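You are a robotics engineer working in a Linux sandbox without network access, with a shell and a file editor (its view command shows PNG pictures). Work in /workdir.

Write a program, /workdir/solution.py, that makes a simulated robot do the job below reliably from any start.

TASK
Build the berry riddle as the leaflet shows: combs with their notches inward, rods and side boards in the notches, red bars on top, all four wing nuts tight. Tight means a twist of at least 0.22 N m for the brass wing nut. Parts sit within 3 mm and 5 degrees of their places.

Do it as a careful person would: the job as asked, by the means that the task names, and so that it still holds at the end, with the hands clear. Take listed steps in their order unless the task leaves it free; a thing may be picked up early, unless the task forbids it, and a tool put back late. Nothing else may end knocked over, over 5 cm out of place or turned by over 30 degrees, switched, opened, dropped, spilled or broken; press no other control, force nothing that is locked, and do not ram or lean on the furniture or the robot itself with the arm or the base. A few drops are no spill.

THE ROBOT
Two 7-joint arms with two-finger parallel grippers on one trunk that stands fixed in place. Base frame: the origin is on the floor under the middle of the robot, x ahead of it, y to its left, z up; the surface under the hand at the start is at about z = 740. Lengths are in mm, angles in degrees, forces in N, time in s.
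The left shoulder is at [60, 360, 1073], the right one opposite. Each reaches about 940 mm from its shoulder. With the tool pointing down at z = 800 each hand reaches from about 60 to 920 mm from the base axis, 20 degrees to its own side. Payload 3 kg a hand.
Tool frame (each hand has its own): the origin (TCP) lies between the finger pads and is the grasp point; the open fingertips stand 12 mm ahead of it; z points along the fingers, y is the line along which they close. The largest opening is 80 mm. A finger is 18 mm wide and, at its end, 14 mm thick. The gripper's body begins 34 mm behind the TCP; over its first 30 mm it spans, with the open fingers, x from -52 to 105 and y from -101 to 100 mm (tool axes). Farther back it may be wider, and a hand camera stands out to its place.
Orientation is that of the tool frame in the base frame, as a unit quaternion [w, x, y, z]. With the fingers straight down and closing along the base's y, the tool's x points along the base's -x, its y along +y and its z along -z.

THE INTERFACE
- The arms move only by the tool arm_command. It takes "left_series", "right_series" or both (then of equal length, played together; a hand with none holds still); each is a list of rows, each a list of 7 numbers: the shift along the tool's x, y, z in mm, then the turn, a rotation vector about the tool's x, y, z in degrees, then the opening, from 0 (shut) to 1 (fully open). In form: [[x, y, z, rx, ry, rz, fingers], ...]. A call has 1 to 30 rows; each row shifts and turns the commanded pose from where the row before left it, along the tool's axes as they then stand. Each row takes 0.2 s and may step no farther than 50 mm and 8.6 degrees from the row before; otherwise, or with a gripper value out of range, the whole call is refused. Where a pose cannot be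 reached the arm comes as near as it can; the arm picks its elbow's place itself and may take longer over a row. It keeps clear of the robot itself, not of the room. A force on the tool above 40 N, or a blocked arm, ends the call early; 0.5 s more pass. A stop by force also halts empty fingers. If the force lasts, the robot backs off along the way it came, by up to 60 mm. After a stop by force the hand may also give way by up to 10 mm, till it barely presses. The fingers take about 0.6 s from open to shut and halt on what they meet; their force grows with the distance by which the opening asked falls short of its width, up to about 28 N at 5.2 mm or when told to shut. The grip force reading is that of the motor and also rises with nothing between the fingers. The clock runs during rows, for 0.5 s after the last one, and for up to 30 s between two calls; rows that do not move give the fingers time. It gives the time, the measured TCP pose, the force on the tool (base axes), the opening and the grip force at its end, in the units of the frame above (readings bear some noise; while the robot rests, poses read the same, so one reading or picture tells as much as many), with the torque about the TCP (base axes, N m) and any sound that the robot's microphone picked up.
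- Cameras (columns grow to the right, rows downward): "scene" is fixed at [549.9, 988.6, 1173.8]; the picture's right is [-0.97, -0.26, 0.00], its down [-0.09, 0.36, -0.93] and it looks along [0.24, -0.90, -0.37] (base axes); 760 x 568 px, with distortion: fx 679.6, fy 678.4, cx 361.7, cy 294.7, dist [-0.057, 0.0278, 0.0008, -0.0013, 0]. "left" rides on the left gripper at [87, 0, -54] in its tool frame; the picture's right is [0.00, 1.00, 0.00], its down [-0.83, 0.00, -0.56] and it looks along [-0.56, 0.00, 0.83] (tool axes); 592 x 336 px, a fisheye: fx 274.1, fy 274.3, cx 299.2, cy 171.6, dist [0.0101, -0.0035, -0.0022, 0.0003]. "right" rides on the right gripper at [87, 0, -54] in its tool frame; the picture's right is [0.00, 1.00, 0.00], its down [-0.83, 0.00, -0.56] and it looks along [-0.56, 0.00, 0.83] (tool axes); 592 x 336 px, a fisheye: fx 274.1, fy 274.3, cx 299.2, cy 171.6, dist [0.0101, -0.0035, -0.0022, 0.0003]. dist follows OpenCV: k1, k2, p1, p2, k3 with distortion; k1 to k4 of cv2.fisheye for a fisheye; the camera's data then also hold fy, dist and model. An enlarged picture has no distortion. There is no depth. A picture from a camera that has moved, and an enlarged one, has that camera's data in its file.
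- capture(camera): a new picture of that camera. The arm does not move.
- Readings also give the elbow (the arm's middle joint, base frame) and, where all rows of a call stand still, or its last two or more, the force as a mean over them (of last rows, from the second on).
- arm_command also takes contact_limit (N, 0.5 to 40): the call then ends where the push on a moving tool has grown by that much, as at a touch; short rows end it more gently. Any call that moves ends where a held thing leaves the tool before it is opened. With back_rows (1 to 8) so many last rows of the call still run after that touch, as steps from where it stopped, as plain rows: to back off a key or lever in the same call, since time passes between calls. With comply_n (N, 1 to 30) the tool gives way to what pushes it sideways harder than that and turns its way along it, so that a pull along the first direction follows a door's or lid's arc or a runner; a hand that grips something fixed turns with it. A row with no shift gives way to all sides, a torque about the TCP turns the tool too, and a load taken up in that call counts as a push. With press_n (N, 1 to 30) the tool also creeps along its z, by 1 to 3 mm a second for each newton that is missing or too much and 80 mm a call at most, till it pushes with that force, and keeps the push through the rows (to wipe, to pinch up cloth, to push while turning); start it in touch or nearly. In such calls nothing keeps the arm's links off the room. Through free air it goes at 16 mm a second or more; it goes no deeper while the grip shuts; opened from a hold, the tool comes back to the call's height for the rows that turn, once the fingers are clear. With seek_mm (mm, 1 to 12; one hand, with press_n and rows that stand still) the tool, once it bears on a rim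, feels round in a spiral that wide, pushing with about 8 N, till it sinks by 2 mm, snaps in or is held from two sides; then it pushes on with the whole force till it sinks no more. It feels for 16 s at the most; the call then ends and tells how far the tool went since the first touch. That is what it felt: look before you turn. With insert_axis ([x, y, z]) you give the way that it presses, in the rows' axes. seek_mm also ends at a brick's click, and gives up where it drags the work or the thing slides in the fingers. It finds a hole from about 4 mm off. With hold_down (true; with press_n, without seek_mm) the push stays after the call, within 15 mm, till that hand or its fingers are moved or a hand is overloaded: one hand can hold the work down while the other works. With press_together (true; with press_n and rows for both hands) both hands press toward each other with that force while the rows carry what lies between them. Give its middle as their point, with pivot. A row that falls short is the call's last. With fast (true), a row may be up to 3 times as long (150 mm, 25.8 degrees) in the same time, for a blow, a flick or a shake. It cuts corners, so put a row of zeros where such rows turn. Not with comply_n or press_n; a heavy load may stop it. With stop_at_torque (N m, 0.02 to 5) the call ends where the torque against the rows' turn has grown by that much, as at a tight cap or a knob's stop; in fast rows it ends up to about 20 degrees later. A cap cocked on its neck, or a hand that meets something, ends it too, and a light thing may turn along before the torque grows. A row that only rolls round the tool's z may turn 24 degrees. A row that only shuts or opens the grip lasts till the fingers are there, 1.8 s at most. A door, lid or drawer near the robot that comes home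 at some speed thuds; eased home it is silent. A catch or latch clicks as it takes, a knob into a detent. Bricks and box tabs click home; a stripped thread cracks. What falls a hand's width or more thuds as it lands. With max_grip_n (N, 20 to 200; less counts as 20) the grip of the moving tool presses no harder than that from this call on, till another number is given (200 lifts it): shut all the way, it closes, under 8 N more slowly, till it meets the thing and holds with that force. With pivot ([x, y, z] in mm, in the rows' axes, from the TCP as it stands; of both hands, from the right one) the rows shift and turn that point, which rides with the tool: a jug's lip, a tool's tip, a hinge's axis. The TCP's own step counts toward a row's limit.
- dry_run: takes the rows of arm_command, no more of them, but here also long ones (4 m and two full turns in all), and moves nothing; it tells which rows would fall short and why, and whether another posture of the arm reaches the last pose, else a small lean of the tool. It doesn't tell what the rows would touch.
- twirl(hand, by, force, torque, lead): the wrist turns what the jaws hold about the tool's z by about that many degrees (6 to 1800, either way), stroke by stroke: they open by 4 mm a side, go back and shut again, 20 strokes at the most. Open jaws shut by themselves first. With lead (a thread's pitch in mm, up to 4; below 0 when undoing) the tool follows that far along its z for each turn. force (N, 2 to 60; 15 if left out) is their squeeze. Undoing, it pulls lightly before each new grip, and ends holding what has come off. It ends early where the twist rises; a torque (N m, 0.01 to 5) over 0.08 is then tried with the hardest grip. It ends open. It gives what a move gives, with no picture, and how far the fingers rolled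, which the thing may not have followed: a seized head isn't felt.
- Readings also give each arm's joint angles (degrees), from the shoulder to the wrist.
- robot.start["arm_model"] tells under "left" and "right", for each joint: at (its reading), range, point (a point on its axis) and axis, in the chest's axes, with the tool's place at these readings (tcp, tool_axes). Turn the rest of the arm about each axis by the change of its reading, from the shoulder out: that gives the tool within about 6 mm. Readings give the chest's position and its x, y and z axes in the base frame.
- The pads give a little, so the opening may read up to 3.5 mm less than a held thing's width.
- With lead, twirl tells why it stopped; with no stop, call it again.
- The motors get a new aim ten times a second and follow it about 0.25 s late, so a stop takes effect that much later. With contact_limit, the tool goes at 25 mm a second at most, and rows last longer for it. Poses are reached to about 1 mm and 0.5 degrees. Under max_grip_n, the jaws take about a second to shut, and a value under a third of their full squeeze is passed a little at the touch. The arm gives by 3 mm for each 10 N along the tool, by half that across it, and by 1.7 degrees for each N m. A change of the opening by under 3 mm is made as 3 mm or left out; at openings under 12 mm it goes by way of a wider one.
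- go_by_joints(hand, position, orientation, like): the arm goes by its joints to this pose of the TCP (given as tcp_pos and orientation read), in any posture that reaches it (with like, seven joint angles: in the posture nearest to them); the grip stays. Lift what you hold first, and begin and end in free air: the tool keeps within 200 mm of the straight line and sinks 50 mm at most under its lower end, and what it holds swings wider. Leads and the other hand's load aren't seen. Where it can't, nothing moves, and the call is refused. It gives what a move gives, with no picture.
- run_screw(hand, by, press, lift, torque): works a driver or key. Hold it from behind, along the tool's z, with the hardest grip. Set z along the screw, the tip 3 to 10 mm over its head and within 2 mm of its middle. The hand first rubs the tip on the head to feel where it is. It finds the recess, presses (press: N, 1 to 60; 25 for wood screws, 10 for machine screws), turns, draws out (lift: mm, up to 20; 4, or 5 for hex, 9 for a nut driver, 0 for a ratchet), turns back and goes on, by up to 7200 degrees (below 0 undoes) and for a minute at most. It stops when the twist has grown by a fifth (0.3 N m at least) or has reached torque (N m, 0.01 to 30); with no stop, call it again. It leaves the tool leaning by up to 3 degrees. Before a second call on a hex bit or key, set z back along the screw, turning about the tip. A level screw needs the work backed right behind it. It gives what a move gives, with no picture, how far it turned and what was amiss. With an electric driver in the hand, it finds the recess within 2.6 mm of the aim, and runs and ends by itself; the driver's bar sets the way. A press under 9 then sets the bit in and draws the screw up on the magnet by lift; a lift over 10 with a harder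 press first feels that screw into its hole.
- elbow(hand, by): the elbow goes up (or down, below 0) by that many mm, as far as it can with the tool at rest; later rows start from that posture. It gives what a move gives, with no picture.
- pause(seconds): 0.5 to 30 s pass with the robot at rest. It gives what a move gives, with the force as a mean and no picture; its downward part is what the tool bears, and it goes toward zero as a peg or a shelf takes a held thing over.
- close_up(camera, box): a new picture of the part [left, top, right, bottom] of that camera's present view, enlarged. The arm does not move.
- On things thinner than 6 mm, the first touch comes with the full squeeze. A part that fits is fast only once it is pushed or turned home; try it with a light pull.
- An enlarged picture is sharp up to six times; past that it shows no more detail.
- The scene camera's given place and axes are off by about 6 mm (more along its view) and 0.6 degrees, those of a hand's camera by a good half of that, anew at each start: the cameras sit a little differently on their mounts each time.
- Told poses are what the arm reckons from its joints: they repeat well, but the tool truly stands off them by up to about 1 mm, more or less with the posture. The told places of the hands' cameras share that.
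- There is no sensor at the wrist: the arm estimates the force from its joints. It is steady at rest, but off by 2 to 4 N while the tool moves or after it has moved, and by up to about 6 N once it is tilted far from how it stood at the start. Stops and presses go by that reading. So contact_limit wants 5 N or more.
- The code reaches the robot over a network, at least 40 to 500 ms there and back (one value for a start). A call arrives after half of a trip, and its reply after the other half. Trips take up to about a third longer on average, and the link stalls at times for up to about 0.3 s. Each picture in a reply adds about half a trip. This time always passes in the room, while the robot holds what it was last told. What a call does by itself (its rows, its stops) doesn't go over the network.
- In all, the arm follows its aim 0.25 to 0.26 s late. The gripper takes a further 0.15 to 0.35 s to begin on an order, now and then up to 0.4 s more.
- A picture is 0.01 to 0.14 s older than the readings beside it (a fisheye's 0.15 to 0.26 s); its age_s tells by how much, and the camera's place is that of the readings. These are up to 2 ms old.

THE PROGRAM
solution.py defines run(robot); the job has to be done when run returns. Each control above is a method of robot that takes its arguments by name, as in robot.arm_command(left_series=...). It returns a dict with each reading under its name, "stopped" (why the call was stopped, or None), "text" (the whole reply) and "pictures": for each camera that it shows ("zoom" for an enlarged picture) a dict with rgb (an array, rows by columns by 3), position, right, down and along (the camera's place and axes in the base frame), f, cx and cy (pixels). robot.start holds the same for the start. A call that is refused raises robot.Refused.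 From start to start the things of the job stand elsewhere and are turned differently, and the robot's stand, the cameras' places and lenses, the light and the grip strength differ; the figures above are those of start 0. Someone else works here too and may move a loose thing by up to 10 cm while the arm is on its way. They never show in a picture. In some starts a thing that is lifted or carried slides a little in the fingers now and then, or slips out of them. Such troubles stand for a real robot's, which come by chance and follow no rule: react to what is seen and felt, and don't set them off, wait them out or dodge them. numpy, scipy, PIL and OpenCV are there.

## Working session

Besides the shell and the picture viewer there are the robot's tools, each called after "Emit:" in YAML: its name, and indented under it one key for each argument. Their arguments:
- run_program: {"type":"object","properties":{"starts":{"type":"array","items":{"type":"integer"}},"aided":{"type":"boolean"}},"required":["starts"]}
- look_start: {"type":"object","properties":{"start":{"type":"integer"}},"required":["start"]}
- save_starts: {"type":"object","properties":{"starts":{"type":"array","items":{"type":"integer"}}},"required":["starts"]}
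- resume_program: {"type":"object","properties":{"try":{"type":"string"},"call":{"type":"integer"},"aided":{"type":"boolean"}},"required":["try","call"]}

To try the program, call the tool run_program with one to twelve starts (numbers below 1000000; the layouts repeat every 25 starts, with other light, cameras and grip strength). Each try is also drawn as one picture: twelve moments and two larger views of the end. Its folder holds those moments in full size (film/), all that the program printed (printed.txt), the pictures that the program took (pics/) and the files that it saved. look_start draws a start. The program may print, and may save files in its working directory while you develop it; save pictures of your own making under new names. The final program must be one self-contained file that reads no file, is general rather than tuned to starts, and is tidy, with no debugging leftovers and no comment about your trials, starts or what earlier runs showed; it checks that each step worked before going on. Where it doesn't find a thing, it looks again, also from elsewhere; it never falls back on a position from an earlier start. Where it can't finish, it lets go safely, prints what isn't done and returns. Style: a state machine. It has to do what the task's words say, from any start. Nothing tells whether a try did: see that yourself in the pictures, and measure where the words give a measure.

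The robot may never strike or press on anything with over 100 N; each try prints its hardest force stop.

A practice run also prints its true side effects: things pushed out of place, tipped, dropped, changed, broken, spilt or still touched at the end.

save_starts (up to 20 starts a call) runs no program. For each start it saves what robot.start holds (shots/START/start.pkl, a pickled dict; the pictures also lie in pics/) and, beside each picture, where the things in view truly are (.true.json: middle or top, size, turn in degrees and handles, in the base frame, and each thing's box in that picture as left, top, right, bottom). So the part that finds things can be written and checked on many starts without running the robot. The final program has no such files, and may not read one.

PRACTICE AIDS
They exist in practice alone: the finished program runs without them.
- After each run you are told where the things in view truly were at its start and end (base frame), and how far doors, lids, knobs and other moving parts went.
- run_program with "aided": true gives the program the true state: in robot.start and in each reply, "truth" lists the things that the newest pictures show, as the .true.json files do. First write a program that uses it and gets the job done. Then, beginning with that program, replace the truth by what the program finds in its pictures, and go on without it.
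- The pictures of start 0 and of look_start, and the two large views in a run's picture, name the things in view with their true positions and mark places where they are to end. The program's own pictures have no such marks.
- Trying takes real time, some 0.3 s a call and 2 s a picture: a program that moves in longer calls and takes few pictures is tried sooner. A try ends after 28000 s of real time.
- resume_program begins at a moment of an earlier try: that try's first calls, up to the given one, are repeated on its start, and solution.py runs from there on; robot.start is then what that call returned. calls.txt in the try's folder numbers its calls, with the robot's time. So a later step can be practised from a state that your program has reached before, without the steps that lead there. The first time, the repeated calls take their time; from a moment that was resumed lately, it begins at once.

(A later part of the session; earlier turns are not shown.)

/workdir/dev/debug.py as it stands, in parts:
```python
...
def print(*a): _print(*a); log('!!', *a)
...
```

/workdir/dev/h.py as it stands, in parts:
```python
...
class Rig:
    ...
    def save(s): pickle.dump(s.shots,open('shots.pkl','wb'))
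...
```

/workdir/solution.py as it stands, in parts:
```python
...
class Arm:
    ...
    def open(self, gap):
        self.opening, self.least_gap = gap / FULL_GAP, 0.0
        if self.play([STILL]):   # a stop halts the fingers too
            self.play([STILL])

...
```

```bash
cd /workdir && ls runs/041_start147 runs/041_start147/film | head -40
```

```text
runs/041_start147:
calls.txt
film
film.png
pics
printed.txt
solution.py

runs/041_start147/film:
00_0s.png
01_57s.png
02_117s.png
03_168s.png
04_255s.png
05_361s.png
06_563s.png
07_776s.png
08_1005s.png
09_1173s.png
10_1371s.png
11_1551s.png
```

View /workdir/runs/041_start154/film.png

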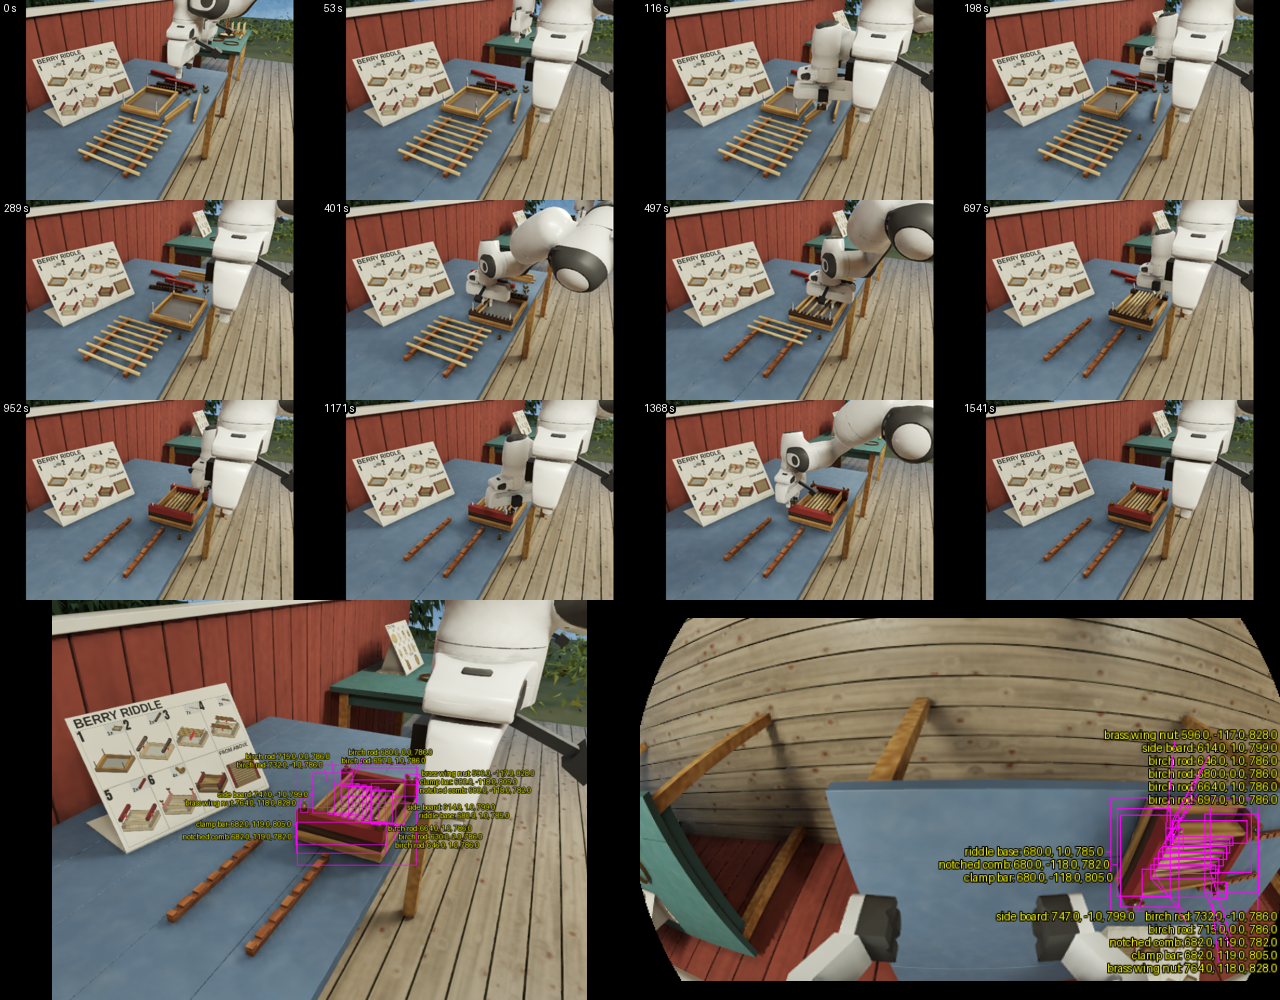

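```bash
cd /workdir && cat runs/041_start154/printed.txt | head -20; ls runs/041_start154/pics | tail -8; tail -12 runs/041_start154/calls.txt | cut -c1-200; cmp solution.py runs/041_start154/solution.py && echo same
python3 - <<'E'
from PIL import Image, ImageDraw
import glob
W=Image.new('RGB',(4*420,3*330))
for i,s in enumerate(range(147,159)):
    f=sorted(glob.glob(f'/workdir/runs/041_start{s}/film/*.png'))[-1]
    im=Image.open(f).convert('RGB'); 
    if i==0: print(im.size)
    w,h=im.size
    c=im.crop((int(w*.43),int(h*.36),int(w*.72),int(h*.665))).resize((420,330),Image.LANCZOS)
    ImageDraw.Draw(c).text((4,4),str(s),fill='yellow')
    W.paste(c,((i%4)*420,(i//4)*330))
W.save('/tmp/ends.png')
E
```

```text
PARK: the part has slipped out of the right hand
PICK: the part has slipped out of the left hand
A nut is tight, at 0.71 N m.
A nut is tight, at 0.44 N m.
A nut is tight, at 0.65 N m.
A nut is tight, at 0.47 N m.
803_zoom.json
803_zoom.png
805_zoom.json
805_zoom.png
835_zoom.json
835_zoom.png
893_zoom.json
893_zoom.png
830 1524.6 s arm_command
831 1525.8 s arm_command
832 1526.9 s arm_command
833 1530.3 s arm_command
834 1531.5 s arm_command
835 1532.7 s arm_command
836 1533.8 s arm_command
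837 1535.0 s arm_command
838 1535.1 s close_up
839 1536.2 s arm_command
840 1537.6 s arm_command
841 1540.8 s arm_command
same
(640, 400)
```

View /tmp/ends.png

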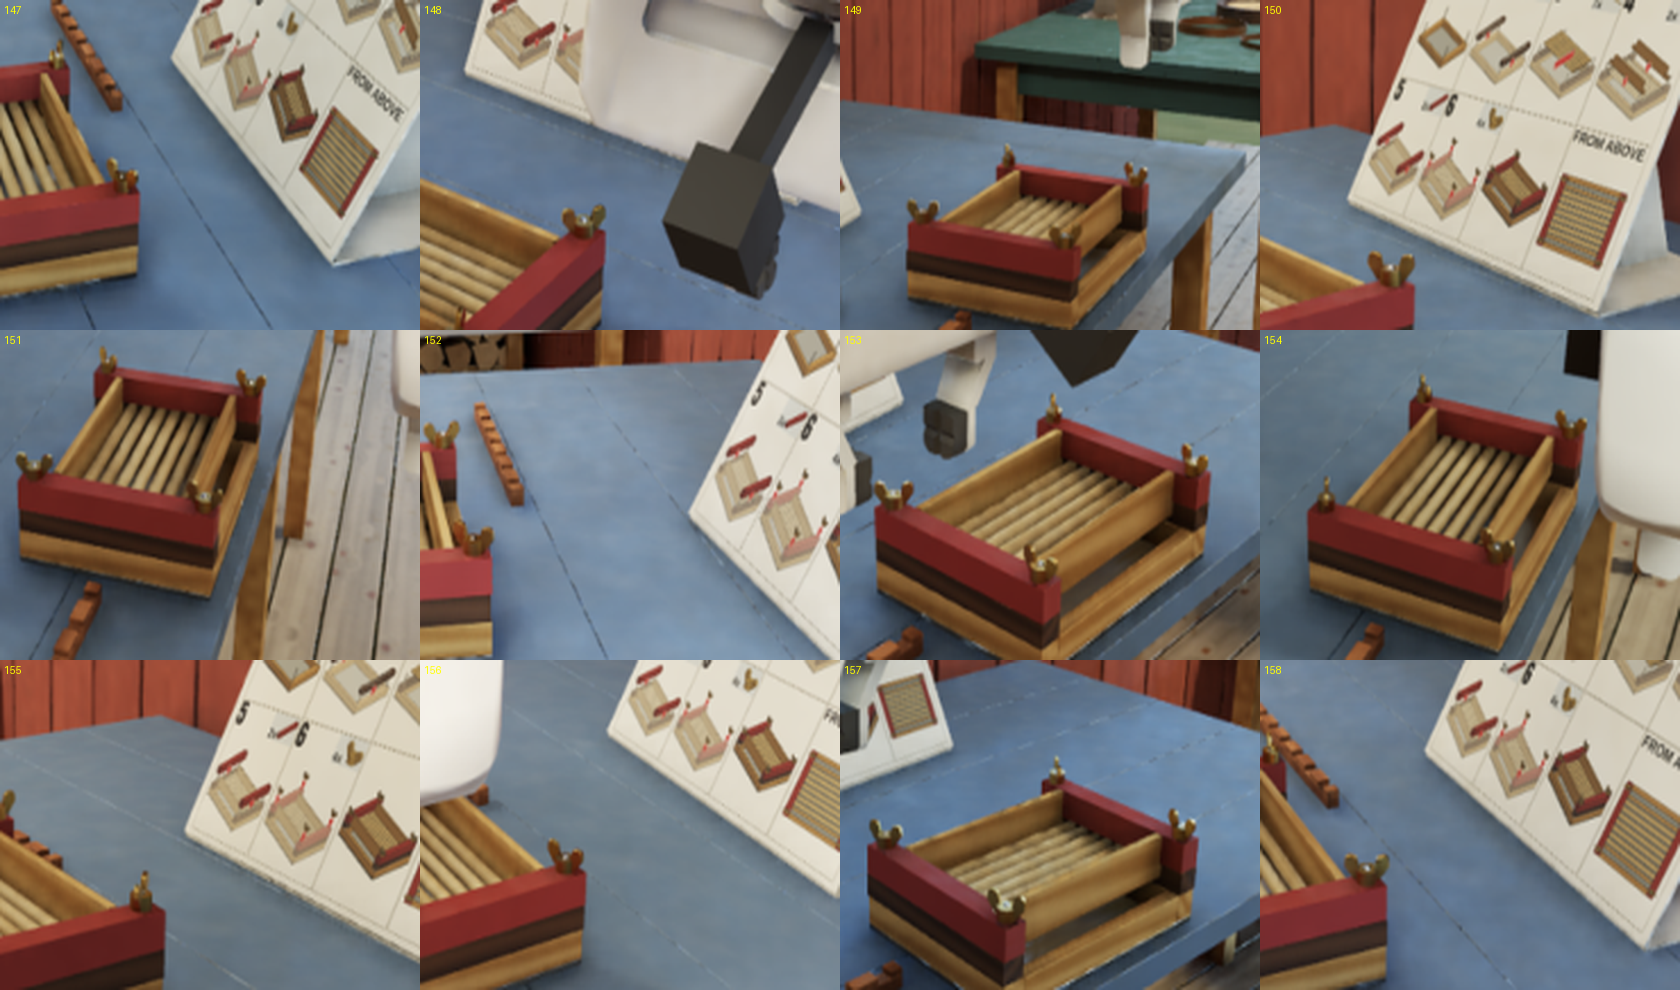

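```bash
cd /workdir && python3 - <<'E'
from PIL import Image, ImageDraw
import glob, numpy as np
W=Image.new('RGB',(4*420,2*380))
for i,s in enumerate((147,148,150,152,155,156,158)):
    f=sorted(glob.glob(f'/workdir/runs/041_start{s}/film/*.png'))[-1]
    im=Image.open(f).convert('RGB'); w,h=im.size
    c=im.crop((int(w*.24),int(h*.45),int(w*.60),int(h*.97))).resize((420,380),Image.LANCZOS)
    ImageDraw.Draw(c).text((4,4),str(s),fill='yellow')
    W.paste(c,((i%4)*420,(i//4)*380))
W.save('/tmp/ends2.png')
E
python3 - <<'E'
import numpy as np
# end truth of try 041: base (x,y,turn); rods; combs; boards; bars
T={147:((682,4,-90),[(732,3),(698,4),(664,4),(630,4),(715,3),(681,3),(647,3)],[(681,-115),(682,123)],[(615,4),(747,3)],[(682,123),(681,-115)]),
148:((678,-3,-90),[(728,-3),(694,-3),(660,-3),(626,-3),(711,-3),(677,-4),(643,-3)],[(677,-122),(677,116)],[(743,-3),(611,-2)],[(677,116),(678,-122)]),
149:((680,-2,-91),[(731,-3),(697,-2),(663,-1),(629,-1),(714,-2),(680,-2),(646,-2)],[(678,-120),(682,117)],[(746,-2),(614,-1)],[(681,117),(678,-121)]),
150:((679,-3,-90.4),[(729,-4),(695,-3),(661,-3),(627,-3),(712,-4),(644,-4),(678,-3)],[(677,-122),(680,116)],[(744,-3),(612,-3)],[(678,-122),(680,115)]),
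151:((682,1,-90),[(732,1),(698,1),(664,1),(630,1),(715,0),(682,0),(648,1)],[(682,-118),(681,120)],[(747,1),(616,1)],[(683,-118),(682,120)]),
152:((681,-6,-90.4),[(731,-7),(697,-7),(663,-6),(629,-6),(714,-7),(680,-7),(646,-7)],[(679,-126),(682,112)],[(746,-7),(614,-6)],[(681,-126),(682,112)]),
153:((679,1,-89),[(729,2),(695,1),(661,1),(627,0),(712,1),(644,0),(678,1)],[(680,-119),(676,120)],[(744,1),(612,-1)],[(677,119),(681,-119)]),
154:((680,1,-90.4),[(732,-1),(697,1),(664,1),(630,2),(715,0),(680,0),(646,1)],[(680,-118),(682,119)],[(614,1),(747,-1)],[(680,-118),(682,119)]),
155:((679,1,-90),[(662,2),(730,2),(696,1),(628,2),(713,1),(679,2),(645,2)],[(679,-118),(678,120)],[(745,1),(613,2)],[(678,120),(679,-118)]),
156:((682,-4,-91),[(734,-6),(700,-5),(666,-4),(632,-3),(717,-5),(683,-5),(649,-4)],[(681,-123),(685,115)],[(749,-6),(617,-3)],[(681,-123),(685,114)]),
157:((680,0,-91),[(731,0),(697,0),(663,0),(629,1),(714,0),(680,-1),(646,-1)],[(678,-119),(682,119)],[(614,1),(746,-1)],[(681,119),(679,-119)]),
158:((680,-2,-90.6),[(730,-3),(697,-3),(662,-3),(629,-2),(713,-3),(680,-3),(646,-3)],[(679,-121),(680,116)],[(614,-1),(745,-3)],[(678,-121),(680,117)])}
P=[[(17*k,0) for k in range(-3,4)],[(0,118),(0,-118)],[(66,0),(-66,0)],[(0,118),(0,-118)]]
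for s,(b,*g) in T.items():
    a=np.radians(b[2]+90); R=np.array([[np.cos(a),np.sin(a)],[-np.sin(a),np.cos(a)]])
    print(s,[round(max(min(np.linalg.norm(R@(np.array(p)-b[:2])-q) for q in pl) for p in ps),1) for ps,pl in zip(g,P)])
E
```

```text
147 [np.float64(1.4), np.float64(1.4), np.float64(1.4), np.float64(1.4)]
148 [np.float64(1.4), np.float64(1.4), np.float64(1.4), np.float64(1.4)]
149 [np.float64(0.7), np.float64(1.0), np.float64(1.2), np.float64(1.5)]
150 [np.float64(1.6), np.float64(1.5), np.float64(1.1), np.float64(1.0)]
151 [np.float64(1.4), np.float64(1.4), np.float64(1.0), np.float64(1.4)]
152 [np.float64(1.6), np.float64(2.3), np.float64(1.1), np.float64(2.2)]
153 [np.float64(1.2), np.float64(2.3), np.float64(1.5), np.float64(2.0)]
154 [np.float64(1.9), np.float64(1.3), np.float64(1.8), np.float64(1.3)]
155 [np.float64(1.0), np.float64(1.4), np.float64(1.0), np.float64(1.4)]
156 [np.float64(1.5), np.float64(1.5), np.float64(1.3), np.float64(1.5)]
157 [np.float64(1.6), np.float64(1.0), np.float64(0.2), np.float64(1.5)]
158 [np.float64(1.5), np.float64(1.2), np.float64(1.0), np.float64(1.6)]
```

View /tmp/ends2.png

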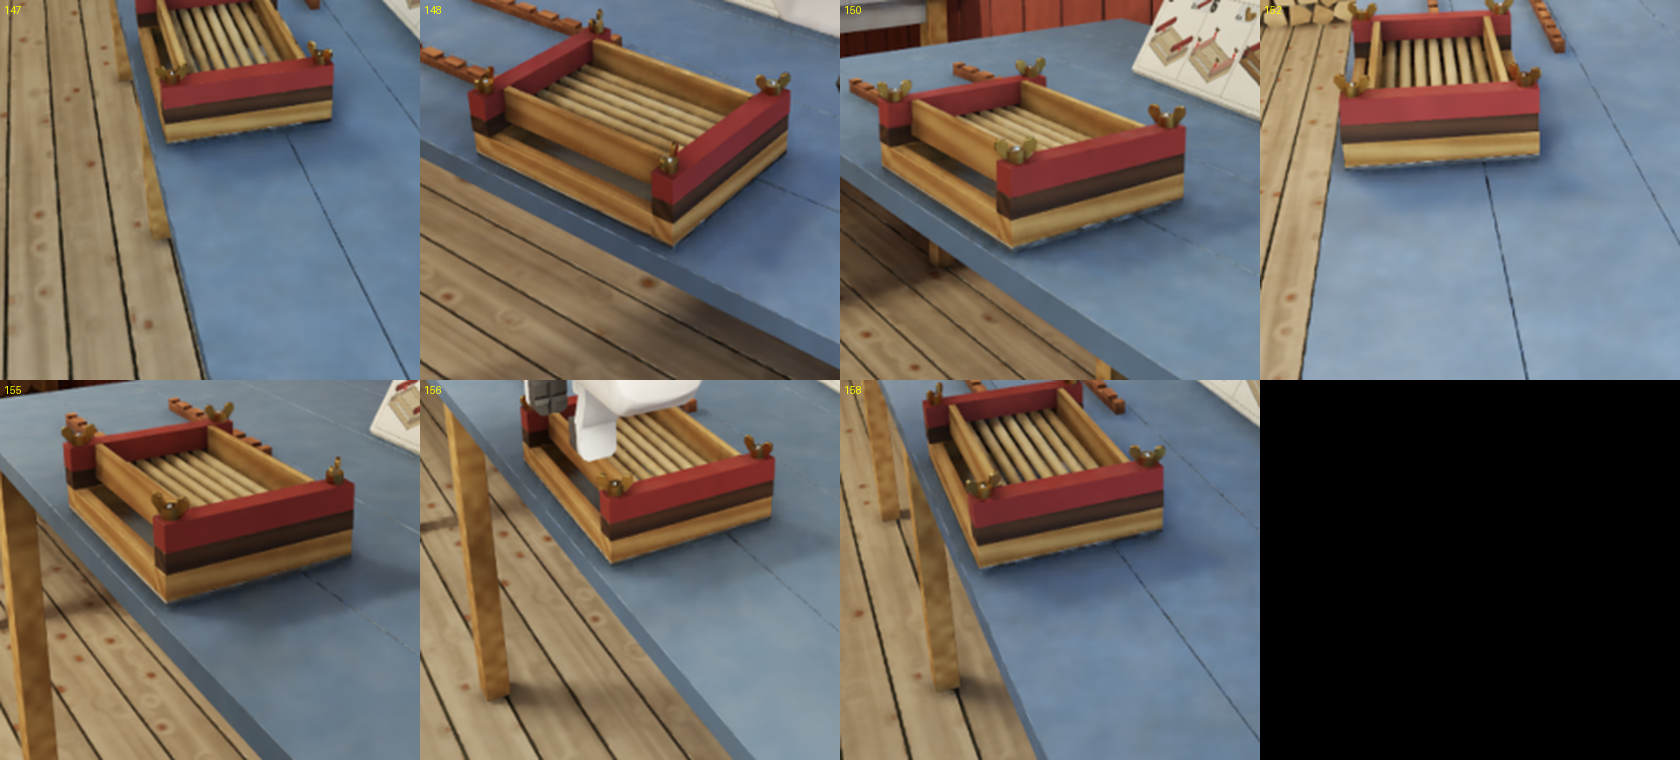

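```bash
cd /workdir && python3 - <<'E'
from PIL import Image, ImageDraw
import glob,re
W=Image.new('RGB',(3*520,2*520))
for r,s in enumerate((147,156)):
    fs=sorted(glob.glob(f'/workdir/runs/041_start{s}/pics/*_zoom.png'),key=lambda f:int(re.findall(r'(\d+)_zoom',f)[0]))[-3:]
    for i,f in enumerate(fs):
        c=Image.open(f).convert('RGB').resize((520,520),Image.LANCZOS)
        ImageDraw.Draw(c).text((4,4),f'{s} {f.split("/")[-1]}',fill='yellow')
        W.paste(c,(i*520,r*520))
W.save('/tmp/ends3.png')
E
grep -nE "open\(|pickle|truth|imwrite|\.save|import os|TODO|debug|start [0-9]|try [0-9]|trial|earlier|runs? " solution.py; grep -n "^import\|^from" solution.py; grep -n "print(" solution.py; python3 -m pyflakes solution.py 2>&1 | head; sed -n 1,30p solution.py
```

```text
451:        if len(rim):  # A crease that runs right beside the outline cannot be told from it.
853:    def find(self, wanted, known, earlier=()):
854:        """Finds so many more parts of each shape, besides the known ones; it also tries where some were seen earlier."""
860:                hints = [part.pose for part in earlier if part.shape is shape and rests(part, known + [p for p in earlier if p is not part])]
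1203:    def open(self, gap):
1210:        self.open(0)
1907:        arm.open(arm.gap + RELEASE_GAP + 1)
1948:        self.overview, earlier, bench.loose = Survey(views), bench.loose + self.unseen, []
1952:        bench.take_note(self.overview.find(bench.missing(), bench.built, earlier))
1953:        self.unseen = [part for part in earlier if part.shape in bench.missing()
2169:        leaver.open(min(leaver.gap + 16, FULL_GAP))
2280:            arm.open(WING_GAP)
2352:                arm.open(WING_GAP)
2375:                arm.open(arm.gap + RELEASE_GAP)
2:import collections
3:import contextlib
4:import dataclasses
5:import enum
6:import functools
7:import itertools
8:import math
10:import cv2
11:import numpy as np
12:from scipy import ndimage
13:from scipy.spatial import KDTree
14:from scipy.spatial.transform import Rotation
1795:            print(f"{state.name}: {setback}")
2009:                    print(f"CHECK: a {seat.shape.name} does not lie home")
2096:        print(reason)
2399:                print(f"Not done: a {seat.shape.name} is not in its place.")
2401:                print(f"A nut is tight, at {seat.twist:.2f} N m." if seat.twist >= TIGHT else "Not done: a nut is not tight.")
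python3.13: No module named pyflakes
"""Builds the berry riddle."""
import collections
import contextlib
import dataclasses
import enum
import functools
import itertools
import math

import cv2
import numpy as np
from scipy import ndimage
from scipy.spatial import KDTree
from scipy.spatial.transform import Rotation


# ---------------------------------------------------------------- geometry

X, Y, Z = np.eye(3)


def frame(position=(0, 0, 0), turn=None):
    """A rigid pose as a 4 x 4 matrix."""
    pose = np.eye(4)
    pose[:3, 3] = position
    if turn is not None:
        pose[:3, :3] = turn
    return pose
```

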